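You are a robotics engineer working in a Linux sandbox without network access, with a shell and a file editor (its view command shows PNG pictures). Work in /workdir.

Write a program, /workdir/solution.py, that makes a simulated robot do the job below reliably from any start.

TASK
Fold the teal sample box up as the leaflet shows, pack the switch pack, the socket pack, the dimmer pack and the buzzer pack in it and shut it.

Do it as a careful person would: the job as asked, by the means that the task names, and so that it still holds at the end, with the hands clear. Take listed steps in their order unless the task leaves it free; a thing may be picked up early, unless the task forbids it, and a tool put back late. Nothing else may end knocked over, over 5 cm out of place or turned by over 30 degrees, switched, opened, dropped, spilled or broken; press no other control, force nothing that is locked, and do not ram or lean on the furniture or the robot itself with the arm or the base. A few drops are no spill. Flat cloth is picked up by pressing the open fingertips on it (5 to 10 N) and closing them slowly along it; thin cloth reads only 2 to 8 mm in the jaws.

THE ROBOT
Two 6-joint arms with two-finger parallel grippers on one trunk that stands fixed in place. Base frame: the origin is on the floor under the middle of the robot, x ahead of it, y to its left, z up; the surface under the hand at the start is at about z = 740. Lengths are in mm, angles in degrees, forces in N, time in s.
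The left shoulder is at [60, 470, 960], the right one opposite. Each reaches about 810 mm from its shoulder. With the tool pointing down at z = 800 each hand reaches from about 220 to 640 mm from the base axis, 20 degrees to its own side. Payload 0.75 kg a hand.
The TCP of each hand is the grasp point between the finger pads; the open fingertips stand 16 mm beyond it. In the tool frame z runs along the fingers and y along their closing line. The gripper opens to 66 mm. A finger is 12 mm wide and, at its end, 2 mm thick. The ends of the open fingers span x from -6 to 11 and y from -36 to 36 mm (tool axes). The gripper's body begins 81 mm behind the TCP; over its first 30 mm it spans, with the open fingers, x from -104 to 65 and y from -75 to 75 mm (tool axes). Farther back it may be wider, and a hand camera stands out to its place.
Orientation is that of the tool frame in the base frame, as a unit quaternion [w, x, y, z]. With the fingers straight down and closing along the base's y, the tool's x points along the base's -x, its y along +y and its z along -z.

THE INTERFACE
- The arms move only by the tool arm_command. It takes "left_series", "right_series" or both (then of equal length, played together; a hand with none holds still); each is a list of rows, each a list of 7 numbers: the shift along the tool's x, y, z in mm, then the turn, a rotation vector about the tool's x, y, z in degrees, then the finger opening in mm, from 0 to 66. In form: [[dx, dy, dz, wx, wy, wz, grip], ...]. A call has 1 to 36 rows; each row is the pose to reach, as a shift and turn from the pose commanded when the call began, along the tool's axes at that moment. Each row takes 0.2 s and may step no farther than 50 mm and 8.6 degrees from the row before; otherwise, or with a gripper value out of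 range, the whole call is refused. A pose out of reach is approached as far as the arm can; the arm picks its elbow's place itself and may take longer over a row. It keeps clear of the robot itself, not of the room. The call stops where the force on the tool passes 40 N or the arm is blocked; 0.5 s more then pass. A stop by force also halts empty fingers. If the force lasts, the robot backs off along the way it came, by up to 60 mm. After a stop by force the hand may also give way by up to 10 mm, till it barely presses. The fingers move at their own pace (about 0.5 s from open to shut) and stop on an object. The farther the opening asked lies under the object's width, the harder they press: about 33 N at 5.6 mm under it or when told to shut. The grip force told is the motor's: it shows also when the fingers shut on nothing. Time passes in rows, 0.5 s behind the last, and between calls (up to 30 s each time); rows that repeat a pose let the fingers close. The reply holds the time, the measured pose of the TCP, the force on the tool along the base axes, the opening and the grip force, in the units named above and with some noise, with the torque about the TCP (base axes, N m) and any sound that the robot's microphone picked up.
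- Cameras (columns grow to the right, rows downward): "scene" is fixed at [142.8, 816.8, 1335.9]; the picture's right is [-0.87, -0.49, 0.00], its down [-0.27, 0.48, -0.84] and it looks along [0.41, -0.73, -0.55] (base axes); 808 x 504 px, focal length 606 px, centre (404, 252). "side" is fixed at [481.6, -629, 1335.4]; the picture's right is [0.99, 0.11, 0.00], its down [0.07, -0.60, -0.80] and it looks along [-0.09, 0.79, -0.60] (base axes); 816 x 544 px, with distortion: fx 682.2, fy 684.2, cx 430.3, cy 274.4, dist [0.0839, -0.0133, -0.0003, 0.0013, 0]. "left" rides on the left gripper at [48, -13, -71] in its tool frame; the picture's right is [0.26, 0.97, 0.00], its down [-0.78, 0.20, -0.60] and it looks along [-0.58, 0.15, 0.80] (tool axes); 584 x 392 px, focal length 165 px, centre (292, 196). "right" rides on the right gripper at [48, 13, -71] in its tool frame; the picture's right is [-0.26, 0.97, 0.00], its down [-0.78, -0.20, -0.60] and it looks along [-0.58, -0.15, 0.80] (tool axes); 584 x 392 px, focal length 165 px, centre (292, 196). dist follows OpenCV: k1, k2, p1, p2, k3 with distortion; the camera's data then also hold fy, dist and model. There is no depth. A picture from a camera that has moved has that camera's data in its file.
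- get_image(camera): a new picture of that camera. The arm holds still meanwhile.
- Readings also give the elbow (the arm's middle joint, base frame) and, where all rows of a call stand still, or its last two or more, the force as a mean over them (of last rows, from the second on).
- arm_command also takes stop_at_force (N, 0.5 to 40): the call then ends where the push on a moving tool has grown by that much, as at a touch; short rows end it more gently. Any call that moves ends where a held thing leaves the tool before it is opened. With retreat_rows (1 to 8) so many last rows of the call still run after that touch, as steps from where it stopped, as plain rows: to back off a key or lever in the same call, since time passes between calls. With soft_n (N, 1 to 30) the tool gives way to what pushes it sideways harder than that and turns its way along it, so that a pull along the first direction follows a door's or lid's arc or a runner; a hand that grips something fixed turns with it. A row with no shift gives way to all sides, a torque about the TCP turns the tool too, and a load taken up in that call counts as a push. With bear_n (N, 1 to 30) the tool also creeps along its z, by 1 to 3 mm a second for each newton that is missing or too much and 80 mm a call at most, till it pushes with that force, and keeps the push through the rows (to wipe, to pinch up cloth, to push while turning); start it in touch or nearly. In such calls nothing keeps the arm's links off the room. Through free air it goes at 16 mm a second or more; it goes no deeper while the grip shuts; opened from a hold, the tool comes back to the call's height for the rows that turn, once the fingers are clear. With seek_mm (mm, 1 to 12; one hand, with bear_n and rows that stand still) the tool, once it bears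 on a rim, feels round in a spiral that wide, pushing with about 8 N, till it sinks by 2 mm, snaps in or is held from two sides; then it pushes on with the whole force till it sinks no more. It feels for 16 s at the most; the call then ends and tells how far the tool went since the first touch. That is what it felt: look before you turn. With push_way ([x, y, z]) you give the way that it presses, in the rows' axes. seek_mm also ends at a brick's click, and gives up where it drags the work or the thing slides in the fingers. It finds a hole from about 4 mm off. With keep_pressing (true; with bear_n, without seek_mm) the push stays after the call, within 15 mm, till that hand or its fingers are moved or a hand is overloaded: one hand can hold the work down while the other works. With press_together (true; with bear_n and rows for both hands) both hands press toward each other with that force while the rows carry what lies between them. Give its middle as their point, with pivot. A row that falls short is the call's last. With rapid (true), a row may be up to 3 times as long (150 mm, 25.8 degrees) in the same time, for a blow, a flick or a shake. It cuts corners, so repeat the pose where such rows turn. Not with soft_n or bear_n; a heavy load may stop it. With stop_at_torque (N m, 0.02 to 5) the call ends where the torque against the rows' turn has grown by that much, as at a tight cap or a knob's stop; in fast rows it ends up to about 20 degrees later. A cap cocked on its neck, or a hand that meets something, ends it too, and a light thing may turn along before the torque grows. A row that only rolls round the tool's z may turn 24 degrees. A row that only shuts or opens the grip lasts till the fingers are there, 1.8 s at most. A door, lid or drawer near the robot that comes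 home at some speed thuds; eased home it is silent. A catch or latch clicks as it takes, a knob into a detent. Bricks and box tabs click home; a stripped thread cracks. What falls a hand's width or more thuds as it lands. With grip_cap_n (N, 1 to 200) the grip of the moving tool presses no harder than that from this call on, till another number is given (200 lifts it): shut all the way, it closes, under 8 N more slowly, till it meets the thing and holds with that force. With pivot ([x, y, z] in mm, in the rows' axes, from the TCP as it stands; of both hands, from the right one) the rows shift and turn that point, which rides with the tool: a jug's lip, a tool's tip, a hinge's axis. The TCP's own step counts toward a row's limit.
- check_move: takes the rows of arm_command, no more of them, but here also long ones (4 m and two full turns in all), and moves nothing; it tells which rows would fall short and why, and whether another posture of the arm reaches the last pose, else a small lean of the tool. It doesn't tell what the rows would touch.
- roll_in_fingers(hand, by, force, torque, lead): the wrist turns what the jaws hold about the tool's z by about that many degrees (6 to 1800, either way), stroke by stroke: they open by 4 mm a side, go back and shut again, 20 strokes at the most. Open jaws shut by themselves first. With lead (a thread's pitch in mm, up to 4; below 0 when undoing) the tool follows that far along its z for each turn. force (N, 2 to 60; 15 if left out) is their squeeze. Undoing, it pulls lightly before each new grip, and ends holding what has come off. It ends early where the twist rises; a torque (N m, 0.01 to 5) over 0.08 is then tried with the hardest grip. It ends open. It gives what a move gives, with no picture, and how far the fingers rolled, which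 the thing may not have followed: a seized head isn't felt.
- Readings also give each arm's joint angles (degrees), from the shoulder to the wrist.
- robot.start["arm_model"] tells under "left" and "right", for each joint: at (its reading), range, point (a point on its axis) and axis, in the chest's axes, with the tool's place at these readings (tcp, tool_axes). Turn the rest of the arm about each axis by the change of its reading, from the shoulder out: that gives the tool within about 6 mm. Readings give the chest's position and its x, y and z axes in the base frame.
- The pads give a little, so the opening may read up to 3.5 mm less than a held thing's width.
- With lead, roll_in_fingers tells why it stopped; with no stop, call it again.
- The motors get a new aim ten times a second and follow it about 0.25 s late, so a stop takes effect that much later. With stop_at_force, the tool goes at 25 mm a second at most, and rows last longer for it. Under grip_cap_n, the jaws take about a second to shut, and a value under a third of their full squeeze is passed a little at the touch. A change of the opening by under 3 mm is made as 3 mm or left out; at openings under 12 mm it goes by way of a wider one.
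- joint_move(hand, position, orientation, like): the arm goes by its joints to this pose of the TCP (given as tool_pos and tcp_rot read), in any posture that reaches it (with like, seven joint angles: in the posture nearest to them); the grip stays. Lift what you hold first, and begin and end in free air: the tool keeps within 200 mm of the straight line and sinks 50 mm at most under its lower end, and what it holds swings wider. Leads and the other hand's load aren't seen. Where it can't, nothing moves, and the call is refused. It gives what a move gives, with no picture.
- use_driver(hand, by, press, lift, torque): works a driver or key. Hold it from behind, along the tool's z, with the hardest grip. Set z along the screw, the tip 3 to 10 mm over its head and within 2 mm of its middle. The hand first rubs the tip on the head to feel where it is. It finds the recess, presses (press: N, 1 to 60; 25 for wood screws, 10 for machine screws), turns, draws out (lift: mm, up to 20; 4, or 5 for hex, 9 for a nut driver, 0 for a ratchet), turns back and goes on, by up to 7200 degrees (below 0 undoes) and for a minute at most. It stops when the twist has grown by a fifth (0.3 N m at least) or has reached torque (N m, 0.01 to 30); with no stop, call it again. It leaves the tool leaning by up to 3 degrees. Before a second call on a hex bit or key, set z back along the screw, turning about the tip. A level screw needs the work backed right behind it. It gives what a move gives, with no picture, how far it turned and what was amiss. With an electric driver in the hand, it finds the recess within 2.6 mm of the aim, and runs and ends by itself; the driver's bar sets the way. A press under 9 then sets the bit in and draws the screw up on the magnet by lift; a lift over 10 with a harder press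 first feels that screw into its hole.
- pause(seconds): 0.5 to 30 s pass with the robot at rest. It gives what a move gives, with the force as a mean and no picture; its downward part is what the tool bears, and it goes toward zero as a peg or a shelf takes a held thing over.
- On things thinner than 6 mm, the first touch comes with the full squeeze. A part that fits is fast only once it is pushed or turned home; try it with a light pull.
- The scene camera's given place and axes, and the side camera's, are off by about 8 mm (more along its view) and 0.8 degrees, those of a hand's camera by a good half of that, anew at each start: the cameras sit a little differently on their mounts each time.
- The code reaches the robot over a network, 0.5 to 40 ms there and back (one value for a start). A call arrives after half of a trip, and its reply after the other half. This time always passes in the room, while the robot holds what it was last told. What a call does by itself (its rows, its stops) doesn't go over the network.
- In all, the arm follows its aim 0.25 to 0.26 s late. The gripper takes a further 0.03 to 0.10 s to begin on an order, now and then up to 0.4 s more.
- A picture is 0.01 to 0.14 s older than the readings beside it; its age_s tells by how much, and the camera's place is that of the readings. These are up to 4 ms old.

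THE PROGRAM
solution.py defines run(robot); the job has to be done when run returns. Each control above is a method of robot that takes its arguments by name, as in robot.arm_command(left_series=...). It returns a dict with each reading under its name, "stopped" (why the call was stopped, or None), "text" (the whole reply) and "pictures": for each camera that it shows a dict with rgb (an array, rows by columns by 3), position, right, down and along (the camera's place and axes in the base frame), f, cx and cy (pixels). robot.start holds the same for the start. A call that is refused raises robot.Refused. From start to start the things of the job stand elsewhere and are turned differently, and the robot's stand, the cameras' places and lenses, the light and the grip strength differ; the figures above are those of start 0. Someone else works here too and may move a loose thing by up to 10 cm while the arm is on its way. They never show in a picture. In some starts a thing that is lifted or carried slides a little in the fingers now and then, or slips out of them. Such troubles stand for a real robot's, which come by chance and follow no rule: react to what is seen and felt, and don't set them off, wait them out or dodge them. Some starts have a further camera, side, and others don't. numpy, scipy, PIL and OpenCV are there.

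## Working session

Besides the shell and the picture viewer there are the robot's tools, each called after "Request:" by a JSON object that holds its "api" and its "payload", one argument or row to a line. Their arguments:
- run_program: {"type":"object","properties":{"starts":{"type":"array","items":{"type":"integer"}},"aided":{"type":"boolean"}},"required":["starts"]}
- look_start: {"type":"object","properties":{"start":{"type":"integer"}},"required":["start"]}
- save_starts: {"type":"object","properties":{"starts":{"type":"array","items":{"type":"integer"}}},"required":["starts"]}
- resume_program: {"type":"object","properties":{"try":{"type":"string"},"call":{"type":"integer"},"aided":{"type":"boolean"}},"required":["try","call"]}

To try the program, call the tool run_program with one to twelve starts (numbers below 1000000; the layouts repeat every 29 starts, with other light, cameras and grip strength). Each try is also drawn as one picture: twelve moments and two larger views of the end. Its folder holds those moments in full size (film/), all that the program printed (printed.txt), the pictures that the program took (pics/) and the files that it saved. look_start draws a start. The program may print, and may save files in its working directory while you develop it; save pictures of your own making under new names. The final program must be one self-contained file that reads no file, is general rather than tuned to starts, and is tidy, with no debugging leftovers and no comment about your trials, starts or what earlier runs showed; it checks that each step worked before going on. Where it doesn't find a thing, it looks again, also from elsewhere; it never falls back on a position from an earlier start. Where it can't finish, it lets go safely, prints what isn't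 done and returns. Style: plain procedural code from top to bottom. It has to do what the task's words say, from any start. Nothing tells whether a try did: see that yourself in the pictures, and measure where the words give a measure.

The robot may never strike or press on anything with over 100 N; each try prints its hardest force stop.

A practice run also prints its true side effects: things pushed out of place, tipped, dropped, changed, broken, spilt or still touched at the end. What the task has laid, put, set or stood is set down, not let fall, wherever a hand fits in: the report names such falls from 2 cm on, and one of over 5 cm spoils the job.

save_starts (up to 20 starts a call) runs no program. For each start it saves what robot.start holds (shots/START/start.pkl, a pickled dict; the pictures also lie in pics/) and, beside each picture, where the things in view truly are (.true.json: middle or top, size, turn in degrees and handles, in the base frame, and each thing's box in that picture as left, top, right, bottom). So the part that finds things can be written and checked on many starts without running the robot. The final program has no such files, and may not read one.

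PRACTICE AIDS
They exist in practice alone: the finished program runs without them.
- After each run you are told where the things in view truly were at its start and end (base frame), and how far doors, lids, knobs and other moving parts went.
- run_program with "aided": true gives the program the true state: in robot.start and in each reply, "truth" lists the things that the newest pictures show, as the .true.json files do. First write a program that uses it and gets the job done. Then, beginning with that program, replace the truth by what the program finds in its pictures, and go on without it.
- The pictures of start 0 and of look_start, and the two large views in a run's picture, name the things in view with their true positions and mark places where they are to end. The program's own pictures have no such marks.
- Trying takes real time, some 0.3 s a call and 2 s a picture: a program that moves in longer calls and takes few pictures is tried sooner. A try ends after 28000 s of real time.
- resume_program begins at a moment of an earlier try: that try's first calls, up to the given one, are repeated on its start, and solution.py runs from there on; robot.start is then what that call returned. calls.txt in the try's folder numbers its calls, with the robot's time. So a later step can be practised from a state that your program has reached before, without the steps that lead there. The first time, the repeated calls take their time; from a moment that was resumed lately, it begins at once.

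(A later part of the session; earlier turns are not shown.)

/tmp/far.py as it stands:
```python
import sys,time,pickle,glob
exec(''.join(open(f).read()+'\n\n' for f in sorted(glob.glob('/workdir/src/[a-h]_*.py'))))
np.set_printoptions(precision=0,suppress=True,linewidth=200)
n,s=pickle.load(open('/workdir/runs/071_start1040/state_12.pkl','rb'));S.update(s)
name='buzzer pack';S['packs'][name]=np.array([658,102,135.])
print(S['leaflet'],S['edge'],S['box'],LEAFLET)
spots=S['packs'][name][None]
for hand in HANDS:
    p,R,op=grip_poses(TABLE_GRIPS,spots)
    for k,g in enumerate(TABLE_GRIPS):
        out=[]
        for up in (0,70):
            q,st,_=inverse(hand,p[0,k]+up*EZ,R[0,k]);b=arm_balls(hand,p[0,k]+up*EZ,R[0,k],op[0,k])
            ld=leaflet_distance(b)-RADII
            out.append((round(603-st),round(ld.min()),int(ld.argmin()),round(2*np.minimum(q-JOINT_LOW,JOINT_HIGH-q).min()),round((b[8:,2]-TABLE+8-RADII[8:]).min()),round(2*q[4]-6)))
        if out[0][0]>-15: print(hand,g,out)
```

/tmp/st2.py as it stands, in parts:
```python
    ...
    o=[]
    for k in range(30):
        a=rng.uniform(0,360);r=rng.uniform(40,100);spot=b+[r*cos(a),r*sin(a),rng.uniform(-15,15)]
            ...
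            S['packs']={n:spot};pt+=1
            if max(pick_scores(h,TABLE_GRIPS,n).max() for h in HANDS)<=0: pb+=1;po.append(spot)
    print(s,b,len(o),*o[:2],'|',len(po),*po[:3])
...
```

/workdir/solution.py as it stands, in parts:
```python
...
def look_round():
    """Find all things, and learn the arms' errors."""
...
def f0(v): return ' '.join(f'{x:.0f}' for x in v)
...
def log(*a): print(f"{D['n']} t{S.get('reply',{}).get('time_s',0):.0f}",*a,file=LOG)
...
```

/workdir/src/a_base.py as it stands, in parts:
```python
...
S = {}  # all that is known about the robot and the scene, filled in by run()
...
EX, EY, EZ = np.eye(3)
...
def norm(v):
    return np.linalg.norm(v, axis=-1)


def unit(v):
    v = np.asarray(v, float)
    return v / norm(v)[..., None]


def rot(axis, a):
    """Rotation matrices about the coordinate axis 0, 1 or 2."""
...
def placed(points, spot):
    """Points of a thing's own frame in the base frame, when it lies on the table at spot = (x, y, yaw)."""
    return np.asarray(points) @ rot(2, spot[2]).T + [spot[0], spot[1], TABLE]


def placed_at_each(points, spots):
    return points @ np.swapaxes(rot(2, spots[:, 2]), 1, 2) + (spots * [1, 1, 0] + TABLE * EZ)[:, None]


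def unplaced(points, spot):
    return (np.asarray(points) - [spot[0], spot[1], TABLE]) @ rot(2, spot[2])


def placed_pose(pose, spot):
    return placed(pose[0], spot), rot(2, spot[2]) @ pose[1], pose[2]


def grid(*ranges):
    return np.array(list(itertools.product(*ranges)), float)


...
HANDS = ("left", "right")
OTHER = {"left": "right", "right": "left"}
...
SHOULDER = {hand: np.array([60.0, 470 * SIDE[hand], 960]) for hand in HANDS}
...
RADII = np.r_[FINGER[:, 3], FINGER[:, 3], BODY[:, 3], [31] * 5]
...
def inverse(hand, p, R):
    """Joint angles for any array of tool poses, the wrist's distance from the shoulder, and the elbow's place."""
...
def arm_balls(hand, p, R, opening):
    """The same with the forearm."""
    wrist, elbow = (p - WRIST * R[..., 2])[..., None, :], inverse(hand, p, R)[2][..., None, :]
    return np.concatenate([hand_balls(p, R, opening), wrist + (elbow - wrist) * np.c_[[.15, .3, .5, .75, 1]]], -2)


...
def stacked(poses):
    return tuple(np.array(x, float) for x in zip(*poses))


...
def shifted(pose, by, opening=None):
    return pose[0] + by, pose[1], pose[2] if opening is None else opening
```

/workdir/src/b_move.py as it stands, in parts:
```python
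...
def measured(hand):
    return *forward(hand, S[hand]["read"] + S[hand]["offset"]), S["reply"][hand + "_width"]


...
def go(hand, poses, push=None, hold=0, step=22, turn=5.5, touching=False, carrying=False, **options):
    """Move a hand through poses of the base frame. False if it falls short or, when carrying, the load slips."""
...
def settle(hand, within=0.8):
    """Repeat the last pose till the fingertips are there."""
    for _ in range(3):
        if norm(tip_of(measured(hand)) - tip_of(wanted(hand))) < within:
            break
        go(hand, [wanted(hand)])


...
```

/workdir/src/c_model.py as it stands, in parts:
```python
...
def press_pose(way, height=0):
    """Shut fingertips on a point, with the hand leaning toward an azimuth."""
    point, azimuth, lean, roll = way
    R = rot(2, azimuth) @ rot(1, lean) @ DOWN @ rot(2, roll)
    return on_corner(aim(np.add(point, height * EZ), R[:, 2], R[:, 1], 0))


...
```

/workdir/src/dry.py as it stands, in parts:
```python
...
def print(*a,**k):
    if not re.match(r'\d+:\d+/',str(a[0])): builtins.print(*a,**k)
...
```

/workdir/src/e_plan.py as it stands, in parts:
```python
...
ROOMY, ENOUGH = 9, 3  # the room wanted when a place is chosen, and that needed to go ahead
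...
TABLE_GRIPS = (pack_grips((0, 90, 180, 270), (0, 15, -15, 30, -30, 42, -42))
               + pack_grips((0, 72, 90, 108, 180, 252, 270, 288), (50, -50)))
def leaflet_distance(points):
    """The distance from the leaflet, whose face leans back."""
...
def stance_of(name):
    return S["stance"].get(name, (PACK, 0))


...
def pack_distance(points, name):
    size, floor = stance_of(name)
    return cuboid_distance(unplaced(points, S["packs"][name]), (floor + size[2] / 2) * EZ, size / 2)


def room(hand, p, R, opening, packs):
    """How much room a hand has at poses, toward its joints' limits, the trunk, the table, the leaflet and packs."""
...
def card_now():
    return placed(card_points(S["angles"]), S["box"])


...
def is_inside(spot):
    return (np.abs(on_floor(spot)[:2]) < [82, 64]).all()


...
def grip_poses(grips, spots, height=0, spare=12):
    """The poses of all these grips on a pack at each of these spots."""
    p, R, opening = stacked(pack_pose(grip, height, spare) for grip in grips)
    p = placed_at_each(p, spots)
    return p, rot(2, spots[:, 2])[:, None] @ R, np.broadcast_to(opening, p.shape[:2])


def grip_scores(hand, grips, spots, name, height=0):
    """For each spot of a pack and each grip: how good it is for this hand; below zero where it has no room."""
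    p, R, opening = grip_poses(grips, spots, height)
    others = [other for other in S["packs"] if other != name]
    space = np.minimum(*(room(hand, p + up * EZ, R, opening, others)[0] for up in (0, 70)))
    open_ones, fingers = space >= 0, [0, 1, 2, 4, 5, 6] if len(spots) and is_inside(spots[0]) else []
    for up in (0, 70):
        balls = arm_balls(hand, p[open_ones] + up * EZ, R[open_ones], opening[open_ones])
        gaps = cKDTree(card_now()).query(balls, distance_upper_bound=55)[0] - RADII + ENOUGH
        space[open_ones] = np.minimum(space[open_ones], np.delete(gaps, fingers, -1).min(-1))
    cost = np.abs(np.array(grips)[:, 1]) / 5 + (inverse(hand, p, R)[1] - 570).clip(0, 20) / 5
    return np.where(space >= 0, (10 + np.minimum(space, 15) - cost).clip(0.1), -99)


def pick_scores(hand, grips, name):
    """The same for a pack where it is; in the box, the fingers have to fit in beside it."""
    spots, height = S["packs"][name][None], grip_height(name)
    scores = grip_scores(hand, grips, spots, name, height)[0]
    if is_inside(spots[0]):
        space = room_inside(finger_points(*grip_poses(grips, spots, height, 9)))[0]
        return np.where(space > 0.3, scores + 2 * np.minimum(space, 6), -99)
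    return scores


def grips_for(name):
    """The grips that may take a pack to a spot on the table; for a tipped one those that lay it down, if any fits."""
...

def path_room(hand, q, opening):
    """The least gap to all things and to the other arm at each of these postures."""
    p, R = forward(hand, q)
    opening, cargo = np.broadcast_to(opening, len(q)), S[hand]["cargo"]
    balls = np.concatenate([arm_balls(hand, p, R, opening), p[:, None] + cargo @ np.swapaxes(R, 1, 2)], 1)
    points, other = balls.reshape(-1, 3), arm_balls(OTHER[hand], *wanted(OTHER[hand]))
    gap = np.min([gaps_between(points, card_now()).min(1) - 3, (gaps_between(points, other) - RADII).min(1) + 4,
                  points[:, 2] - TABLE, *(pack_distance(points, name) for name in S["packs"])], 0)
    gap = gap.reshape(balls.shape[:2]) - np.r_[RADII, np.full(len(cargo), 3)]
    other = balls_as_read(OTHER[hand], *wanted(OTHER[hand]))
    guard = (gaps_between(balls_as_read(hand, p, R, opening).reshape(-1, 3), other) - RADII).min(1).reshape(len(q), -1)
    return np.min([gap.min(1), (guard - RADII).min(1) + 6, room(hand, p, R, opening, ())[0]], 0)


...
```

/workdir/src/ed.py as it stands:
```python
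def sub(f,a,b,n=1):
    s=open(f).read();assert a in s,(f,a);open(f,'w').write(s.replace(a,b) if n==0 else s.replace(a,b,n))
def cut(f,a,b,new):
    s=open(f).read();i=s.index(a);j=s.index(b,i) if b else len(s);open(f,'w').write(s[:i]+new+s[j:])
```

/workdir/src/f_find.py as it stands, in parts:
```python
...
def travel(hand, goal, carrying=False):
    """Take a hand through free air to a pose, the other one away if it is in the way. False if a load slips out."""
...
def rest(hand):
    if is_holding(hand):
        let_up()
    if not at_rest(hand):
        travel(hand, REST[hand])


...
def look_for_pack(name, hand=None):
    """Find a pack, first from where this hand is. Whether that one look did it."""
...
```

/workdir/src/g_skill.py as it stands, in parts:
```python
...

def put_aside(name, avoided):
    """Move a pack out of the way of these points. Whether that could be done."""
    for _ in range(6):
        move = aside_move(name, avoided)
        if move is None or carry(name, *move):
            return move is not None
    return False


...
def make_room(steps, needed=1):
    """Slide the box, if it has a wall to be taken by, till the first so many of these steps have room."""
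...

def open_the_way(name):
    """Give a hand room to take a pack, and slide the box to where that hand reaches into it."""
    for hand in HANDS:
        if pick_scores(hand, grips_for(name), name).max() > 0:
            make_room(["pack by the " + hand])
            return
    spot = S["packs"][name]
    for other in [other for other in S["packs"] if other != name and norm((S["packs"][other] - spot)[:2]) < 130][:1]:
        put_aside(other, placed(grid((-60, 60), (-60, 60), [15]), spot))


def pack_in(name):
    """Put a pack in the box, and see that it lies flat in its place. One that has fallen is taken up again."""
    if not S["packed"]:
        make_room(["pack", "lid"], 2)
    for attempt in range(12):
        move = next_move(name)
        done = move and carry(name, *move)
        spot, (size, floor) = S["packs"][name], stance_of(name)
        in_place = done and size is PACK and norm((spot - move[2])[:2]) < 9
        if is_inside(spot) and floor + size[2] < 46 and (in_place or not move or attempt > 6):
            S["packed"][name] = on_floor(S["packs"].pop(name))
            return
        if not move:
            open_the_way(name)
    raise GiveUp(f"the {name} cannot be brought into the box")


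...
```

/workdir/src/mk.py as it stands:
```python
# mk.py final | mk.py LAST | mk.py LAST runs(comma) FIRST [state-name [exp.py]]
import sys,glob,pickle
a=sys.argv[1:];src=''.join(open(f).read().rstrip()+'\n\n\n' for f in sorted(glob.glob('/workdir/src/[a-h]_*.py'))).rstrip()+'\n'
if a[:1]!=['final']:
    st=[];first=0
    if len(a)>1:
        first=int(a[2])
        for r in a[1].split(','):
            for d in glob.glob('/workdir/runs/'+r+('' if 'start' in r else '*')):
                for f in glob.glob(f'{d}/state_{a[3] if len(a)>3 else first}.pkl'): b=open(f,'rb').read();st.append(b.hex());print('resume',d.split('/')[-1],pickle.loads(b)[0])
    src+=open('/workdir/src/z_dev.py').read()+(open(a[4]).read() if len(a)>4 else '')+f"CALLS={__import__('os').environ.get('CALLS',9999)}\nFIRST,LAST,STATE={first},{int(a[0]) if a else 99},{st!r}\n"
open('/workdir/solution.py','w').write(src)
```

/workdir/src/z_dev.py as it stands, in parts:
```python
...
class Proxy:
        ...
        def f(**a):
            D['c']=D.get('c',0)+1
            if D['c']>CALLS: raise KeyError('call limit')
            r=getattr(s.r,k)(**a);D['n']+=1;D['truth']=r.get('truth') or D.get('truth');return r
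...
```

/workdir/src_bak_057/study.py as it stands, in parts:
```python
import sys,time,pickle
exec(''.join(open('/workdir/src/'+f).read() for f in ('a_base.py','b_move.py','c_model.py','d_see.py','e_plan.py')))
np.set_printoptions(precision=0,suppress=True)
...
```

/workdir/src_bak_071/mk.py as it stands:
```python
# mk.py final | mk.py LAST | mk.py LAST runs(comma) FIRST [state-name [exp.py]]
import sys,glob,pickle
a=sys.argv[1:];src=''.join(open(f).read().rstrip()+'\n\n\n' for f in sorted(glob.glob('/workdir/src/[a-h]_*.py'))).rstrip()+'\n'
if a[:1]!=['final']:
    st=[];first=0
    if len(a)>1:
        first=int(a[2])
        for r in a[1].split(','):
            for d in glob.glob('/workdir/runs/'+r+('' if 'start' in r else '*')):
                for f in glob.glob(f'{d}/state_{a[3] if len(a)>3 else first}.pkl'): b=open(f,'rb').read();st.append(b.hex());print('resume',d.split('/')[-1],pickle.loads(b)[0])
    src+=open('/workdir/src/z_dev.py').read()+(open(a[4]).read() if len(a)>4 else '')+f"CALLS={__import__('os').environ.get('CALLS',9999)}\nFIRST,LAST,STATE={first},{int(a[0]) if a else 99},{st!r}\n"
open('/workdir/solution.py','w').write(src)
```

```bash
cd /workdir/src; cat > /tmp/e.py <<'EOF'
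from ed import *
cut('e_plan.py','def grip_scores(','def pick_scores(','''def room_at_pack(hand, p, R, opening, name, fingers=()):
    """The room that a hand has at these poses and above them, also toward the box; fingers: balls that may touch it."""
    others = [other for other in S["packs"] if other != name]
    space = np.minimum(*(room(hand, p + up * EZ, R, opening, others)[0] for up in (0, 70)))
    open_ones = space >= 0
    for up in (0, 70):
        balls = arm_balls(hand, p[open_ones] + up * EZ, R[open_ones], opening[open_ones])
        gaps = cKDTree(card_now()).query(balls, distance_upper_bound=55)[0] - RADII + ENOUGH
        space[open_ones] = np.minimum(space[open_ones], np.delete(gaps, list(fingers), -1).min(-1))
    return space


def grip_scores(hand, grips, spots, name, height=0):
    """For each spot of a pack and each grip: how good it is for this hand; below zero where it has no room."""
    p, R, opening = grip_poses(grips, spots, height)
    space = room_at_pack(hand, p, R, opening, name, (0, 1, 2, 4, 5, 6) if len(spots) and is_inside(spots[0]) else ())
    cost = np.abs(np.array(grips)[:, 1]) / 5 + (inverse(hand, p, R)[1] - 570).clip(0, 20) / 5
    return np.where(space >= 0, (10 + np.minimum(space, 15) - cost).clip(0.1), -99)


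''')
sub('e_plan.py','def path_room(','''def drag_move(name):
    """The best (hand, way, goal) to drag a pack by its top to where it can be gripped, or None."""
    spot, (size, floor) = S["packs"][name], stance_of(name)
    shifts = np.array([rot(2, angle) @ EX * far for angle in range(0, 360, 30) for far in (30, 60, 90)])
    outline, gaps = grid((-.5, 0, .5), (-.5, 0, .5), [.5]) * size + floor * EZ, []
    for share in (0, 0.3, 0.6, 1):
        points = placed_at_each(outline, spot + share * shifts)
        gaps.append(np.min([cKDTree(card_now()).query(points)[0], leaflet_distance(points),
                            unplaced(points, S["edge"])[..., 0] - 10,
                            *(pack_distance(points, other) for other in S["packs"] if other != name)], 0).min(1))
    worth = np.max([grip_scores(hand, TABLE_GRIPS, spot + shifts, name).max(1) for hand in HANDS], 0)
    worth = np.where(np.min(gaps[1:], 0) >= np.minimum(gaps[0], 10), worth, -99)
    ways = list(itertools.product([(0, 0, floor + size[2])], range(0, 360, 20), (0, 20, 35, 50), (0, 90, 180, 270)))
    found = []
    for hand, i in itertools.product(HANDS, np.flatnonzero(worth > 0)):
        poses = (placed_pose(stacked(map(press_pose, ways)), end) for end in (spot, spot + shifts[i]))
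        space = np.minimum(*(room_at_pack(hand, *ends, name) for ends in poses))
        if space.max() >= 0:
            score = np.where(space >= 0, np.minimum(space, 15) - np.array([way[2] for way in ways]) / 10, -99)
            found.append((score.max() + worth[i] - norm(shifts[i]) / 10, hand, ways[score.argmax()], spot + shifts[i]))
    return max(found, key=lambda f: f[0])[1:] if found else None


def path_room(''')
sub('g_skill.py','def put_aside(','''def drag(name, hand, way, goal):
    """Set the shut fingertips on a pack, draw it over the table to a spot, and see where it is then."""
    spot = S["packs"][name]
    rest(OTHER[hand])
    travel(hand, placed_pose(press_pose(way, 45), spot))
    direct = look_for_pack(name, hand)
    if direct and norm((S["packs"][name] - spot)[:2]) < 20:
        spot = np.r_[S["packs"][name][:2], spot[2]]
        go(hand, [placed_pose(press_pose(way, 6), spot)])
        settle(hand, 1.5)
        go(hand, [placed_pose(press_pose(way), spot)], push=-5 * EZ)
        go(hand, [placed_pose(press_pose(way), goal)], push=-5 * EZ, step=10)
        go(hand, [placed_pose(press_pose(way, height), goal) for height in (8, 60)])
        S["packs"][name] = goal
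        look_for_pack(name, hand)


def put_aside(''')
cut('g_skill.py','def open_the_way(','def pack_in(','''def open_the_way(name):
    """Give a hand room to take a pack, and slide the box to where that hand reaches into it."""
    for hand in HANDS:
        if pick_scores(hand, grips_for(name), name).max() > 0:
            make_room(["pack by the " + hand])
            return
    spot = S["packs"][name]
    near = [other for other in S["packs"] if other != name and norm((S["packs"][other] - spot)[:2]) < 130]
    if not (near and put_aside(near[0], placed(grid((-60, 60), (-60, 60), [15]), spot))) and not is_inside(spot):
        move = drag_move(name)
        if move:
            drag(name, *move)


''')
EOF
PYTHONPATH=. python3 /tmp/e.py; cat ed.py; sed -n '/^def placed_pose/,/^$/p;/^def stacked/,/^$/p' a_base.py
cat >> /tmp/far.py <<'EOF'
t=time.time();print(drag_move(name),time.time()-t)
EOF
python3 /tmp/far.py | tail -1
sed -i 's/pb+=1;po.append(spot)/pb+=1;m=drag_move(n);po.append(m and f"{m[0][0]}{m[1][2]}:{norm(m[2]-spot):.0f}" or spot)/; s/\*po\[:3\]/*po/; s/for k in range(30)/for k in range(0)/' /tmp/st2.py; python3 /tmp/st2.py | grep -v '| 0$'
```

```text
def sub(f,a,b,n=1):
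    s=open(f).read();assert a in s,(f,a);open(f,'w').write(s.replace(a,b) if n==0 else s.replace(a,b,n))
def cut(f,a,b,new):
    s=open(f).read();i=s.index(a);j=s.index(b,i) if b else len(s);open(f,'w').write(s[:i]+new+s[j:])
def placed_pose(pose, spot):
    return placed(pose[0], spot), rot(2, spot[2]) @ pose[1], pose[2]

def stacked(poses):
    return tuple(np.array(x, float) for x in zip(*poses))

('left', ((0, 0, np.float64(30.0)), 40, 50, 180), array([598., 102., 135.])) 1.3422021865844727
0 [437. 186. -22.] 0 | 2 r50:60 r50:30
3 [336. 114.  71.] 0 | 5 r50:60 [694.  23.  82.] [715.  28.  82.] [663. -24.  68.] l50:60
4 [367.  97. -29.] 0 | 1 r50:60
9 [ 494.  318. -182.] 0 | 5 [708.  -5.  16.] r50:60 [682.   0.  32.] r50:60 r50:60
11 [396. 187. -44.] 0 | 5 [ 687.  -35. -147.] [ 722. -105. -147.] [ 692.  -59. -155.] r50:60 [ 720. -104. -155.]
13 [321. 156.  18.] 0 | 5 l50:60 r50:30 [ 757. -129. -163.] r50:60 r50:30
17 [448. 244.  -8.] 0 | 1 l50:90
18 [389. 192.  12.] 0 | 2 r50:60 l50:60
24 [463. 141. -16.] 0 | 1 r50:60
25 [345. 157.  48.] 0 | 14 [680. -41. -96.] [704. -62. -81.] [668. -12. -83.] r50:30 r50:30 l50:60 [703.  21. 131.] [707.  12. 134.] l50:90 l35:60 [701.  22. 128.] [698. 118. 122.] [696.  28. 118.] l35:60
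26 [510. 190.  -4.] 0 | 1 [694. -65. -78.]
0 0 42 1208
```

```bash
cd /workdir/src; sed -i 's/range(0, 360, 20), (0, 20, 35, 50), (0, 90, 180, 270)/range(0, 360, 20), (0, 25, 45, 62), (0, 90, 180, 270)/' e_plan.py; python3 /tmp/st2.py | grep -v '| 0$'
cat > exp_drag.py <<'EOF'
def experiment():
    look_round()
    for n in sorted(S['packs'],key=lambda n:-S['packs'][n][0])[:3]:
        m=drag_move(n);log('DRAG',n,S['packs'][n],m)
        if m:
            drag(n,*m);print(n[:3],m[0][0],m[1][1:],'miss',f0(S['packs'][n]-m[2]),end='; ')
EOF
python3 mk.py 13 none 0 x exp_drag.py; tail -3 /workdir/solution.py
```

```text
0 [437. 186. -22.] 0 | 2 r45:60 r45:30
3 [336. 114.  71.] 0 | 5 l62:60 [694.  23.  82.] [715.  28.  82.] r62:90 l45:60
4 [367.  97. -29.] 0 | 1 r62:60
9 [ 494.  318. -182.] 0 | 5 [708.  -5.  16.] r62:60 [682.   0.  32.] r62:60 r62:60
11 [396. 187. -44.] 0 | 5 [ 687.  -35. -147.] r62:60 r62:60 r62:60 r62:60
13 [321. 156.  18.] 0 | 5 l45:90 r62:30 [ 757. -129. -163.] r62:60 r62:30
17 [448. 244.  -8.] 0 | 1 l62:90
18 [389. 192.  12.] 0 | 2 r45:60 l62:90
24 [463. 141. -16.] 0 | 1 r45:60
25 [345. 157.  48.] 0 | 14 r62:90 [704. -62. -81.] [668. -12. -83.] r45:30 r62:30 l62:60 [703.  21. 131.] [707.  12. 134.] l45:90 l25:60 [701.  22. 128.] [698. 118. 122.] [696.  28. 118.] l25:60
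26 [510. 190.  -4.] 0 | 1 r62:60
0 0 42 1208
            drag(n,*m);print(n[:3],m[0][0],m[1][1:],'miss',f0(S['packs'][n]-m[2]),end='; ')
CALLS=9999
FIRST,LAST,STATE=0,13,[]
```

Request:
{"api": "run_program", "payload": {
  "starts": [25,13,9],
  "aided": true
}}

```text
start 25: the program ran to its end; ended at 144 s after 42 calls; force stops 0; side effects: none; picture: runs/072_start25/film.png
truly, at the start (base frame, mm): teal sample box middle [345.0, 157.0, 741.0], turned 48.0 degrees; switch pack middle [575.0, -242.0, 755.0], turned -52.0 degrees; teal sample box inside top [344.0, 158.0, 743.0], turned 48.0 degrees; socket pack middle [451.0, -154.0, 755.0], turned 45.0 degrees; dimmer pack middle [622.0, -74.0, 755.0], turned -81.0 degrees; buzzer pack middle [622.0, 56.0, 755.0], turned 130.0 degrees; teal sample box right side middle [418.0, 239.0, 741.0], turned to -0.0 degrees (shut 90.0, open 0.0); teal sample box back wall middle [275.0, 220.0, 741.0], turned to -0.0 degrees (shut 90.0, open 0.0); teal sample box right back ear middle [348.0, 301.0, 741.0], turned to 0.0 degrees (shut 90.0, open 0.0); teal sample box front wall middle [415.0, 94.0, 741.0], turned to -0.0 degrees (shut 90.0, open 0.0); teal sample box right front ear middle [489.0, 175.0, 741.0], turned to -0.0 degrees (shut 90.0, open 0.0); teal sample box wall top middle [436.0, 75.0, 741.0], turned to -0.0 degrees (shut 90.0, open 0.0); teal sample box left side middle [272.0, 76.0, 741.0], turned to -0.0 degrees (shut 90.0, open 0.0); leaflet middle [531.0, 371.0, 873.0], turned -40.0 degrees; teal sample box inner wall middle [457.0, 57.0, 741.0], turned to -0.0 degrees (shut 90.0, open 0.0); teal sample box left back ear middle [203.0, 139.0, 741.0], turned to 0.0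 degrees (shut 90.0, open 0.0)
truly, at the end (base frame, mm): teal sample box middle [345.0, 157.0, 741.0], turned 48.0 degrees; switch pack middle [575.0, -242.0, 755.0], turned -52.0 degrees; teal sample box inside top [344.0, 158.0, 743.0], turned 48.0 degrees; socket pack middle [451.0, -154.0, 755.0], turned 45.0 degrees; dimmer pack middle [622.0, -74.0, 755.0], turned -81.0 degrees; buzzer pack middle [622.0, 56.0, 755.0], turned 130.0 degrees; teal sample box right lid wing middle [272.0, 355.0, 741.0], turned to 0.0 degrees (shut 90.0, open 0.0); teal sample box right back ear middle [348.0, 301.0, 741.0], turned to 0.0 degrees (shut 90.0, open 0.0); teal sample box lid middle [209.0, 280.0, 741.0], turned to -0.0 degrees (shut 90.0, open 0.0); teal sample box back wall middle [275.0, 220.0, 741.0], turned to -0.0 degrees (shut 90.0, open 0.0); leaflet middle [531.0, 371.0, 873.0], turned -40.0 degrees; teal sample box lid flap middle [146.0, 336.0, 741.0], turned to 0.0 degrees (shut 90.0, open 0.0); teal sample box right side middle [418.0, 239.0, 741.0], turned to -0.0 degrees (shut 90.0, open 0.0); teal sample box left lid wing middle [141.0, 209.0, 741.0], turned to 0.0 degrees (shut 90.0, open 0.0); teal sample box left back ear middle [203.0, 139.0, 741.0], turned to 0.0 degrees (shut 90.0, open 0.0); teal sample box right front ear middle [489.0, 175.0, 741.0], turned to -0.0 degrees (shut 90.0, open 0.0)
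truly, parts that move: teal sample box right side turns from 90 (shut) to 0 (open) degrees: -0 at the start, -0 to -0 on the way, -0 at the end; teal sample box back wall turns from 90 (shut) to 0 (open) degrees: -0 at the start, -0 to -0 on the way, -0 at the end; teal sample box right back ear turns from 90 (shut) to 0 (open) degrees: 0 at the start, 0 to 0 on the way, 0 at the end; teal sample box front wall turns from 90 (shut) to 0 (open) degrees: -0 at the start, -0 to -0 on the way, -0 at the end; teal sample box right front ear turns from 90 (shut) to 0 (open) degrees: -0 at the start, -0 to -0 on the way, -0 at the end; teal sample box wall top turns from 90 (shut) to 0 (open) degrees: -0 at the start, -0 to -0 on the way, -0 at the end; teal sample box left side turns from 90 (shut) to 0 (open) degrees: -0 at the start, -0 to -0 on the way, -0 at the end; teal sample box inner wall turns from 90 (shut) to 0 (open) degrees: -0 at the start, -0 to -0 on the way, -0 at the end
buz l (0, 45, 0) miss 13 -27 0; dim r (100, 45, 90) miss 29 -1 -1; swi r (0, 0, 0) miss 13 -27 0; cpu 45 RS=-0 RF=-0 LB=0 RB=0 BW=-0 LID=-0 LW=0 RW=0 FL=0

start 13: the program ran to its end; ended at 165 s after 55 calls; force stops 0; side effects: none; picture: runs/072_start13/film.png
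truly, at the start (base frame, mm): teal sample box middle [321.0, 156.0, 741.0], turned 18.0 degrees; switch pack middle [470.0, -73.0, 755.0], turned 93.0 degrees; teal sample box inside top [320.0, 158.0, 743.0], turned 18.0 degrees; socket pack middle [594.0, 129.0, 755.0], turned 79.0 degrees; dimmer pack middle [521.0, 12.0, 755.0], turned -125.0 degrees; buzzer pack middle [675.0, -152.0, 755.0], turned -156.0 degrees; teal sample box inner wall middle [368.0, 14.0, 741.0], turned to 0.0 degrees (shut 90.0, open 0.0); teal sample box wall top middle [359.0, 40.0, 741.0], turned to -0.0 degrees (shut 90.0, open 0.0); teal sample box left front ear middle [247.0, 32.0, 741.0], turned to -0.0 degrees (shut 90.0, open 0.0); teal sample box front wall middle [350.0, 67.0, 741.0], turned to -0.0 degrees (shut 90.0, open 0.0); teal sample box back wall middle [291.0, 246.0, 741.0], turned to -0.0 degrees (shut 90.0, open 0.0); teal sample box right back ear middle [395.0, 280.0, 741.0], turned to 0.0 degrees (shut 90.0, open 0.0); teal sample box right side middle [424.0, 191.0, 741.0], turned to -0.0 degrees (shut 90.0, open 0.0); leaflet middle [504.0, 434.0, 873.0], turned -61.0 degrees; teal sample box lid middle [263.0, 330.0, 741.0], turned to -0.0 degrees (shut 90.0, open 0.0); teal sample box right lid wing middle [355.0, 364.0, 741.0], turned to 0.0 degrees (shut 90.0, open 0.0)
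truly, at the end (base frame, mm): teal sample box middle [321.0, 156.0, 741.0], turned 18.0 degrees; switch pack middle [470.0, -73.0, 755.0], turned 93.0 degrees; teal sample box inside top [320.0, 158.0, 743.0], turned 18.0 degrees; socket pack middle [593.0, 128.0, 755.0], turned 79.0 degrees; dimmer pack middle [504.0, 24.0, 755.0], turned -125.0 degrees; buzzer pack middle [675.0, -152.0, 755.0], turned -156.0 degrees; teal sample box lid middle [263.0, 330.0, 741.0], turned to -0.0 degrees (shut 90.0, open 0.0); teal sample box right lid wing middle [355.0, 364.0, 741.0], turned to 0.0 degrees (shut 90.0, open 0.0); teal sample box lid flap middle [236.0, 411.0, 741.0], turned to 0.0 degrees (shut 90.0, open 0.0); teal sample box back wall middle [291.0, 246.0, 741.0], turned to -0.0 degrees (shut 90.0, open 0.0); teal sample box right back ear middle [395.0, 280.0, 741.0], turned to 0.0 degrees (shut 90.0, open 0.0); leaflet middle [504.0, 434.0, 873.0], turned -61.0 degrees; teal sample box left lid wing middle [169.0, 302.0, 741.0], turned to 0.0 degrees (shut 90.0, open 0.0); teal sample box left back ear middle [188.0, 211.0, 741.0], turned to 0.0 degrees (shut 90.0, open 0.0); teal sample box right side middle [424.0, 191.0, 741.0], turned to -0.0 degrees (shut 90.0, open 0.0); teal sample box left side middle [217.0, 122.0, 741.0], turned to -0.0 degrees (shut 90.0, open 0.0)
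truly, parts that move: teal sample box inner wall turns from 90 (shut) to 0 (open) degrees: 0 at the start, 0 to 0 on the way, 0 at the end; teal sample box wall top turns from 90 (shut) to 0 (open) degrees: -0 at the start, -0 to -0 on the way, -0 at the end; teal sample box left front ear turns from 90 (shut) to 0 (open) degrees: -0 at the start, -0 to -0 on the way, -0 at the end; teal sample box front wall turns from 90 (shut) to 0 (open) degrees: -0 at the start, -0 to -0 on the way, -0 at the end; teal sample box back wall turns from 90 (shut) to 0 (open) degrees: -0 at the start, -0 to -0 on the way, -0 at the end; teal sample box right back ear turns from 90 (shut) to 0 (open) degrees: 0 at the start, 0 to 0 on the way, 0 at the end; teal sample box right side turns from 90 (shut) to 0 (open) degrees: -0 at the start, -0 to -0 on the way, -0 at the end; teal sample box lid turns from 90 (shut) to 0 (open) degrees: -0 at the start, -0 to -0 on the way, -0 at the end
buz r (160, 45, 0) miss 30 -0 -0; soc l (60, 25, 180) miss 26 14 -1; dim l (40, 25, 270) miss 8 -2 -1; cpu 41 LS=-0 RS=-0 LB=0 RB=0 BW=-0 LID=-0 LW=0 RW=0 FL=0

start 9: the program ran to its end; ended at 133 s after 49 calls; force stops 0; side effects: none; picture: runs/072_start9/film.png
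truly, at the start (base frame, mm): teal sample box middle [494.0, 318.0, 741.0], turned 178.0 degrees; switch pack middle [457.0, -37.0, 755.0], turned -46.0 degrees; teal sample box inside top [494.0, 316.0, 743.0], turned 178.0 degrees; socket pack middle [640.0, -75.0, 755.0], turned 27.0 degrees; dimmer pack middle [366.0, -108.0, 755.0], turned -159.0 degrees; buzzer pack middle [349.0, -202.0, 755.0], turned -120.0 degrees; teal sample box right back ear middle [382.0, 229.0, 741.0], turned to 0.0 degrees (shut 90.0, open 0.0); teal sample box back wall middle [490.0, 224.0, 741.0], turned to -0.0 degrees (shut 90.0, open 0.0); teal sample box right side middle [385.0, 322.0, 741.0], turned to -0.0 degrees (shut 90.0, open 0.0); teal sample box lid flap middle [483.0, 50.0, 741.0], turned to 0.0 degrees (shut 90.0, open 0.0); teal sample box right lid wing middle [388.0, 136.0, 741.0], turned to 0.0 degrees (shut 90.0, open 0.0); teal sample box lid middle [487.0, 135.0, 741.0], turned to -0.0 degrees (shut 90.0, open 0.0); teal sample box left back ear middle [599.0, 219.0, 741.0], turned to 0.0 degrees (shut 90.0, open 0.0); teal sample box right front ear middle [389.0, 417.0, 741.0], turned to -0.0 degrees (shut 90.0, open 0.0); teal sample box front wall middle [498.0, 412.0, 741.0], turned to -0.0 degrees (shut 90.0, open 0.0); teal sample box left lid wing middle [585.0, 127.0, 741.0], turned to 0.0 degrees (shut 90.0, open 0.0)
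truly, at the end (base frame, mm): teal sample box middle [494.0, 318.0, 741.0], turned 178.0 degrees; switch pack middle [433.0, -32.0, 755.0], turned -45.0 degrees; teal sample box inside top [494.0, 316.0, 743.0], turned 178.0 degrees; socket pack middle [640.0, -75.0, 755.0], turned 27.0 degrees; dimmer pack middle [366.0, -108.0, 755.0], turned -159.0 degrees; buzzer pack middle [349.0, -202.0, 755.0], turned -120.0 degrees; teal sample box right side middle [385.0, 322.0, 741.0], turned to -0.0 degrees (shut 90.0, open 0.0); teal sample box right front ear middle [389.0, 417.0, 741.0], turned to -0.0 degrees (shut 90.0, open 0.0); teal sample box right back ear middle [382.0, 229.0, 741.0], turned to 0.0 degrees (shut 90.0, open 0.0); teal sample box front wall middle [498.0, 412.0, 741.0], turned to -0.0 degrees (shut 90.0, open 0.0); teal sample box right lid wing middle [388.0, 136.0, 741.0], turned to 0.0 degrees (shut 90.0, open 0.0); teal sample box back wall middle [490.0, 224.0, 741.0], turned to -0.0 degrees (shut 90.0, open 0.0); teal sample box wall top middle [500.0, 440.0, 741.0], turned to -0.0 degrees (shut 90.0, open 0.0); teal sample box inner wall middle [501.0, 468.0, 741.0], turned to -0.0 degrees (shut 90.0, open 0.0); teal sample box lid middle [487.0, 135.0, 741.0], turned to -0.0 degrees (shut 90.0, open 0.0); teal sample box left side middle [603.0, 313.0, 741.0], turned to -0.0 degrees (shut 90.0, open 0.0)
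truly, parts that move: teal sample box right back ear turns from 90 (shut) to 0 (open) degrees: 0 at the start, 0 to 0 on the way, 0 at the end; teal sample box back wall turns from 90 (shut) to 0 (open) degrees: -0 at the start, -0 to -0 on the way, -0 at the end; teal sample box right side turns from 90 (shut) to 0 (open) degrees: -0 at the start, -0 to -0 on the way, -0 at the end; teal sample box lid flap turns from 90 (shut) to 0 (open) degrees: 0 at the start, 0 to 0 on the way, 0 at the end; teal sample box right lid wing turns from 90 (shut) to 0 (open) degrees: 0 at the start, 0 to 0 on the way, 0 at the end; teal sample box lid turns from 90 (shut) to 0 (open) degrees: -0 at the start, -0 to -0 on the way, -0 at the end; teal sample box left back ear turns from 90 (shut) to 0 (open) degrees: 0 at the start, 0 to 0 on the way, 0 at the end; teal sample box right front ear turns from 90 (shut) to 0 (open) degrees: -0 at the start, -0 to -0 on the way, -0 at the end
soc r (180, 45, 0) miss 31 -2 2; swi l (0, 25, 90) miss 7 3 -2; dim r (0, 0, 0) miss -30 0 -0; cpu 35 LS=-0 RS=-0 RF=-0 RB=0 FW=-0 WT=-0 IW=-0 BW=-0 LID=-0 RW=0
```

```bash
cd /workdir/src; grep -h "drag:\|DRAG" /workdir/runs/072_start9/log.txt /workdir/runs/072_start25/log.txt | cut -c1-150 | sed 's/np.float64//'
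```

```text
24 t81 DRAG socket pack [640.9 -74.5  27.3] ('right', ((0, 0, (30.0)), 180, 45, 0), array([610.9, -74.5,  27.3]))
29 t98 DRAG switch pack [457.1 -35.8 134. ] ('left', ((0, 0, (30.0)), 0, 25, 90), array([427.1, -35.8, 134. ]))
34 t113 drag:1937 l +[26 356 34] -[26 356 34] e3.2 w0.0 F5 |  
38 t116 drag:1939 l +[25 355 30] -[25 355 30] e2.1 w0.0 F27 |  
39 t118 drag:1940 l +[42 351 30] -[42 351 30] e12.7 w0.0 F25 | swi:440 -32 755 y-45 t0 
40 t119 drag:1941 l +[53 359 92] -[53 359 92] e2.8 w0.0 F9 | swi:433 -32 755 y-45 t0 
42 t119 DRAG dimmer pack [ 366.2 -107.    21.7] ('right', ((0, 0, (30.0)), 0, 0, 0), array([ 396.2, -107. ,   21.7]))
28 t96 DRAG buzzer pack [621.4  54.  129.8] ('left', ((0, 0, (30.0)), 0, 45, 0), array([606.4,  80. , 129.8]))
33 t120 DRAG dimmer pack [621.4 -75.5  98.9] ('right', ((0, 0, (30.0)), 100, 45, 90), array([591.4, -75.5,  98.9]))
37 t132 DRAG switch pack [ 575.1 -243.7  128.1] ('right', ((0, 0, (30.0)), 0, 0, 0), array([ 560.1, -217.7,  128.1]))
```

```bash
cd /workdir/src; cat > /tmp/e.py <<'EOF'
from ed import *
cut('g_skill.py','def drag(','def put_aside(','''def drag(name, hand, way, goal):
    """Set the shut fingertips on a pack, draw it over the table to a spot, and see where it is then."""
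    spot = S["packs"][name]
    rest(OTHER[hand])
    travel(hand, shifted(placed_pose(press_pose(way, 55), spot), 0, 50))
    look_for_pack(name, hand)
    if norm((S["packs"][name] - spot)[:2]) < 20:
        spot = np.r_[S["packs"][name][:2], spot[2]]
        travel(hand, placed_pose(press_pose(way, 30), spot))
        go(hand, [placed_pose(press_pose(way, 6), spot)], hold=2)
        settle(hand, 1.5)
        go(hand, [placed_pose(press_pose(way), spot)], push=-5 * EZ)
        go(hand, [placed_pose(press_pose(way), goal)], push=-5 * EZ + 4 * unit((goal - spot) * [1, 1, 0]), step=10)
        go(hand, [shifted(measured(hand), height * EZ, opening) for height, opening in ((10, 0), (55, 50))])
        S["packs"][name] = goal
        look_for_pack(name, hand)


''')
EOF
PYTHONPATH=. python3 /tmp/e.py; cat > exp_drag.py <<'EOF'
def experiment():
    look_round()
    for n in sorted(S['packs'],key=lambda n:-S['packs'][n][0])[:2]:
      for k in range(2):
        if k==0:
            spot=S['packs'][n];ways=list(itertools.product([(0,0,30.)],range(0,360,20),(62,),(0,90,180,270)));m=None
            for h in HANDS:
                g=spot+60*unit(np.r_[SHOULDER[h][:2]-spot[:2],0]*[1,.3,0])
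                sp=np.minimum(*(room_at_pack(h,*placed_pose(stacked(map(press_pose,ways)),e),n) for e in (spot,g)))
                if sp.max()>0 and min(norm((g-o)[:2]) for k2,o in S['packs'].items() if k2!=n)>65: m=h,ways[sp.argmax()],g
        else: m=drag_move(n)
        log('DRAG',n,S['packs'][n],m)
        if m:
            drag(n,*m);print(n[:3],m[0][0],m[1][1:],'miss',f0(S['packs'][n]-m[2]),end='; ')
EOF
python3 mk.py 13 none 0 x exp_drag.py
```

```text
(no output)
```

Request:
{"api": "run_program", "payload": {
  "starts": [25,13],
  "aided": true
}}

```text
start 25: the program ran to its end; ended at 182 s after 73 calls; force stops 0; side effects: none; picture: runs/073_start25/film.png
truly, at the start (base frame, mm): teal sample box middle [345.0, 157.0, 741.0], turned 48.0 degrees; switch pack middle [575.0, -242.0, 755.0], turned -52.0 degrees; teal sample box inside top [344.0, 158.0, 743.0], turned 48.0 degrees; socket pack middle [451.0, -154.0, 755.0], turned 45.0 degrees; dimmer pack middle [622.0, -74.0, 755.0], turned -81.0 degrees; buzzer pack middle [622.0, 56.0, 755.0], turned 130.0 degrees; teal sample box right side middle [418.0, 239.0, 741.0], turned to -0.0 degrees (shut 90.0, open 0.0); teal sample box back wall middle [275.0, 220.0, 741.0], turned to -0.0 degrees (shut 90.0, open 0.0); teal sample box right back ear middle [348.0, 301.0, 741.0], turned to 0.0 degrees (shut 90.0, open 0.0); teal sample box front wall middle [415.0, 94.0, 741.0], turned to -0.0 degrees (shut 90.0, open 0.0); teal sample box right front ear middle [489.0, 175.0, 741.0], turned to -0.0 degrees (shut 90.0, open 0.0); teal sample box wall top middle [436.0, 75.0, 741.0], turned to -0.0 degrees (shut 90.0, open 0.0); teal sample box left side middle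 [272.0, 76.0, 741.0], turned to -0.0 degrees (shut 90.0, open 0.0); leaflet middle [531.0, 371.0, 873.0], turned -40.0 degrees; teal sample box inner wall middle [457.0, 57.0, 741.0], turned to -0.0 degrees (shut 90.0, open 0.0); teal sample box left back ear middle [203.0, 139.0, 741.0], turned to 0.0 degrees (shut 90.0, open 0.0)
truly, at the end (base frame, mm): teal sample box middle [345.0, 157.0, 742.0], turned 48.0 degrees; switch pack middle [575.0, -242.0, 755.0], turned -52.0 degrees; teal sample box inside top [344.0, 158.0, 743.0], turned 48.0 degrees; socket pack middle [451.0, -154.0, 755.0], turned 45.0 degrees; dimmer pack middle [606.0, -83.0, 755.0], turned -81.0 degrees; buzzer pack middle [605.0, 66.0, 755.0], turned 129.0 degrees; teal sample box right lid wing middle [272.0, 355.0, 742.0], turned to 0.0 degrees (shut 90.0, open 0.0); teal sample box right back ear middle [348.0, 301.0, 742.0], turned to 0.0 degrees (shut 90.0, open 0.0); teal sample box lid middle [209.0, 280.0, 741.0], turned to 0.0 degrees (shut 90.0, open 0.0); teal sample box back wall middle [275.0, 220.0, 742.0], turned to -0.0 degrees (shut 90.0, open 0.0); leaflet middle [531.0, 371.0, 873.0], turned -40.0 degrees; teal sample box right side middle [418.0, 239.0, 742.0], turned to 0.0 degrees (shut 90.0, open 0.0); teal sample box lid flap middle [146.0, 336.0, 741.0], turned to 0.0 degrees (shut 90.0, open 0.0); teal sample box left lid wing middle [141.0, 209.0, 741.0], turned to 0.0 degrees (shut 90.0, open 0.0); teal sample box left back ear middle [203.0, 139.0, 742.0], turned to 0.0 degrees (shut 90.0, open 0.0); teal sample box right front ear middle [489.0, 175.0, 742.0], turned to -0.0 degrees (shut 90.0, open 0.0)
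truly, parts that move: teal sample box right side turns from 90 (shut) to 0 (open) degrees: -0 at the start, -0 to -0 on the way, 0 at the end; teal sample box back wall turns from 90 (shut) to 0 (open) degrees: -0 at the start, -0 to -0 on the way, -0 at the end; teal sample box right back ear turns from 90 (shut) to 0 (open) degrees: 0 at the start, 0 to 0 on the way, 0 at the end; teal sample box front wall turns from 90 (shut) to 0 (open) degrees: -0 at the start, -0 to -0 on the way, 0 at the end; teal sample box right front ear turns from 90 (shut) to 0 (open) degrees: -0 at the start, -0 to -0 on the way, -0 at the end; teal sample box wall top turns from 90 (shut) to 0 (open) degrees: -0 at the start, -0 to -0 on the way, -0 at the end; teal sample box left side turns from 90 (shut) to 0 (open) degrees: -0 at the start, -0 to -0 on the way, -0 at the end; teal sample box inner wall turns from 90 (shut) to 0 (open) degrees: -0 at the start, -0 to -0 on the way, -0 at the end
dim r (140, 62, 180) miss 62 16 0; dim r (100, 45, 90) miss 6 4 -0; buz l (0, 62, 180) miss 65 -18 -3; buz l (0, 45, 0) miss 1 -3 2; cpu 43 RS=0 RF=-0 LB=0 RB=0 BW=-0 LID=0 LW=0 RW=0 FL=0

start 13: the program ran to its end; ended at 177 s after 72 calls; force stops 0; side effects: none; picture: runs/073_start13/film.png
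truly, at the start (base frame, mm): teal sample box middle [321.0, 156.0, 741.0], turned 18.0 degrees; switch pack middle [470.0, -73.0, 755.0], turned 93.0 degrees; teal sample box inside top [320.0, 158.0, 743.0], turned 18.0 degrees; socket pack middle [594.0, 129.0, 755.0], turned 79.0 degrees; dimmer pack middle [521.0, 12.0, 755.0], turned -125.0 degrees; buzzer pack middle [675.0, -152.0, 755.0], turned -156.0 degrees; teal sample box inner wall middle [368.0, 14.0, 741.0], turned to 0.0 degrees (shut 90.0, open 0.0); teal sample box wall top middle [359.0, 40.0, 741.0], turned to -0.0 degrees (shut 90.0, open 0.0); teal sample box left front ear middle [247.0, 32.0, 741.0], turned to -0.0 degrees (shut 90.0, open 0.0); teal sample box front wall middle [350.0, 67.0, 741.0], turned to -0.0 degrees (shut 90.0, open 0.0); teal sample box back wall middle [291.0, 246.0, 741.0], turned to -0.0 degrees (shut 90.0, open 0.0); teal sample box right back ear middle [395.0, 280.0, 741.0], turned to 0.0 degrees (shut 90.0, open 0.0); teal sample box right side middle [424.0, 191.0, 741.0], turned to -0.0 degrees (shut 90.0, open 0.0); leaflet middle [504.0, 434.0, 873.0], turned -61.0 degrees; teal sample box lid middle [263.0, 330.0, 741.0], turned to -0.0 degrees (shut 90.0, open 0.0); teal sample box right lid wing middle [355.0, 364.0, 741.0], turned to 0.0 degrees (shut 90.0, open 0.0)
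truly, at the end (base frame, mm): teal sample box middle [320.0, 156.0, 742.0], turned 18.0 degrees; switch pack middle [470.0, -73.0, 755.0], turned 93.0 degrees; teal sample box inside top [320.0, 158.0, 743.0], turned 18.0 degrees; socket pack middle [593.0, 128.0, 755.0], turned 79.0 degrees; dimmer pack middle [521.0, 12.0, 755.0], turned -125.0 degrees; buzzer pack middle [650.0, -153.0, 755.0], turned -157.0 degrees; teal sample box lid middle [263.0, 330.0, 741.0], turned to 0.0 degrees (shut 90.0, open 0.0); teal sample box right lid wing middle [355.0, 364.0, 742.0], turned to 0.0 degrees (shut 90.0, open 0.0); teal sample box lid flap middle [236.0, 411.0, 741.0], turned to 0.0 degrees (shut 90.0, open 0.0); teal sample box back wall middle [291.0, 246.0, 742.0], turned to -0.0 degrees (shut 90.0, open 0.0); teal sample box right back ear middle [394.0, 280.0, 742.0], turned to 0.0 degrees (shut 90.0, open 0.0); leaflet middle [504.0, 434.0, 873.0], turned -61.0 degrees; teal sample box left lid wing middle [169.0, 302.0, 741.0], turned to 0.0 degrees (shut 90.0, open 0.0); teal sample box left back ear middle [188.0, 211.0, 742.0], turned to 0.0 degrees (shut 90.0, open 0.0); teal sample box right side middle [424.0, 191.0, 742.0], turned to 0.0 degrees (shut 90.0, open 0.0); teal sample box left side middle [217.0, 122.0, 742.0], turned to -0.0 degrees (shut 90.0, open 0.0)
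truly, parts that move: teal sample box inner wall turns from 90 (shut) to 0 (open) degrees: 0 at the start, 0 to 0 on the way, -0 at the end; teal sample box wall top turns from 90 (shut) to 0 (open) degrees: -0 at the start, -0 to -0 on the way, -0 at the end; teal sample box left front ear turns from 90 (shut) to 0 (open) degrees: -0 at the start, -0 to -0 on the way, 0 at the end; teal sample box front wall turns from 90 (shut) to 0 (open) degrees: -0 at the start, -0 to -0 on the way, 0 at the end; teal sample box back wall turns from 90 (shut) to 0 (open) degrees: -0 at the start, -0 to -0 on the way, -0 at the end; teal sample box right back ear turns from 90 (shut) to 0 (open) degrees: 0 at the start, 0 to 0 on the way, 0 at the end; teal sample box right side turns from 90 (shut) to 0 (open) degrees: -0 at the start, -0 to -0 on the way, 0 at the end; teal sample box lid turns from 90 (shut) to 0 (open) degrees: -0 at the start, -0 to -0 on the way, 0 at the end
buz r (200, 62, 180) miss 61 9 -0; buz r (160, 45, 0) miss 3 -2 -2; soc l (100, 62, 180) miss 61 -12 0; soc l (60, 25, 180) miss 24 14 -0; cpu 38 LS=-0 RS=0 LB=0 RB=0 BW=-0 LID=0 LW=0 RW=0 FL=0
```

```bash
cd /workdir/src; grep -h "drag:\|DRAG\|found" /workdir/runs/073_start13/log.txt | cut -c1-130 | sed 's/np.float64//' | head -40;  grep -h "drag:\|DRAG\|found" /workdir/runs/073_start25/log.txt | cut -c1-130 | sed 's/np.float64//' | head -9
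```

```text
29 t98 DRAG buzzer pack [ 676.2 -151.9   25.2] ('right', ((0, 0, 30.0), 200, 62, 180), array([ 616.9, -161.1,   25.2]))
34 t115  found buz False 676 -152 25 h30+0 true 675 -152 755 y-156 t0
36 t117 drag:1938 r +[240 -404 41] -[240 -404 41] e0.8 w0.0 F15 |  
37 t118 drag:1940 r +[239 -406 32] -[239 -406 32] e3.5 w0.0 F14 |  
38 t120 drag:1941 r +[170 -397 3] -[170 -397 3] e34.1 w0.0 F17 |  
39 t121 drag:1942 r +[160 -379 58] -[182 -424 58] e4.4 w50.1 F17 |  
40 t121  found buz True 678 -152 25 h30+0 true 675 -152 755 y-156 t0
40 t121 DRAG buzzer pack [ 677.6 -152.1   25.1] ('right', ((0, 0, (30.0)), 160, 45, 0), array([ 647.6, -152.1,   25.1]))
42 t129  found buz True 676 -154 24 h30+0 true 675 -152 755 y-156 t0
44 t131 drag:1938 r +[243 -408 40] -[243 -408 40] e0.9 w0.0 F21 |  
45 t132 drag:1940 r +[241 -409 31] -[241 -409 31] e2.8 w0.0 F18 |  
46 t133 drag:1941 r +[215 -403 31] -[215 -403 31] e6.6 w0.0 F22 | buz:651 -154 755 y-156 t0 
47 t135 drag:1942 r +[210 -428 86] -[222 -379 86] e0.3 w50.4 F7 | buz:650 -153 755 y-157 t0 
48 t135  found buz True 650 -155 23 h30+0 true 650 -153 755 y-157 t0
48 t135 DRAG socket pack [592.6 129.2  80. ] ('left', ((0, 0, 30.0), 100, 62, 180), array([533.7, 140.6,  80. ]))
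53 t148  found soc False 593 129 80 h30+0 true 594 129 755 y79 t0
55 t151 drag:1938 l +[253 -112 40] -[253 -112 40] e1.8 w0.0 F14 |  
59 t154 drag:1940 l +[251 -111 33] -[251 -111 33] e2.1 w0.0 F9 |  
60 t156 drag:1941 l +[193 -72 4] -[193 -72 4] e33.2 w0.0 F15 | 320 156 y18 z2 t0 
61 t157 drag:1942 l +[200 -47 59] -[185 -95 57] e1.4 w50.4 F16 |  
62 t157  found soc True 594 129 80 h30+0 true 594 129 755 y79 t0
62 t157 DRAG socket pack [594.3 128.7  80.1] ('left', ((0, 0, (30.0)), 60, 25, 180), array([568.3, 113.7,  80.1]))
64 t165  found soc True 593 129 79 h30+0 true 594 129 755 y79 t0
66 t168 drag:1938 l +[251 -116 38] -[251 -116 38] e0.9 w0.0 F6 |  
67 t168 drag:1940 l +[249 -113 30] -[249 -113 30] e4.3 w0.0 F14 |  
68 t170 drag:1941 l +[234 -113 31] -[234 -113 31] e13.9 w0.0 F21 | soc:589 129 759 y79 t13 
69 t171 drag:1942 l +[255 -99 86] -[212 -126 85] e0.9 w50.4 F8 | soc:593 128 755 y79 t0 
70 t171  found soc True 592 127 80 h30+0 true 593 128 755 y79 t0
28 t97 DRAG dimmer pack [620.1 -74.3  99. ] ('right', ((0, 0, 30.0), 140, 62, 180), array([561.4, -86.7,  99. ]))
32 t118  found dim False 618 -76 98 h30+0 true 622 -74 755 y-81 t0
34 t120 drag:1938 r +[13 -361 41] -[13 -361 41] e0.9 w0.0 F19 |  
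35 t121 drag:1940 r +[13 -361 36] -[13 -361 36] e1.5 w0.0 F19 |  
36 t123 drag:1941 r +[-41 -323 6] -[-41 -323 6] e29.6 w0.0 F19 |  
37 t124 drag:1942 r +[-45 -298 57] -[-35 -348 57] e4.4 w50.1 F20 |  
38 t124  found dim True 624 -71 99 h30+0 true 622 -74 755 y-81 t0
38 t124 DRAG dimmer pack [623.8 -71.   99.1] ('right', ((0, 0, (30.0)), 100, 45, 90), array([597.8, -86. ,  99.1]))
40 t132  found dim True 621 -74 100 h30+0 true 622 -74 755 y-81 t0
```

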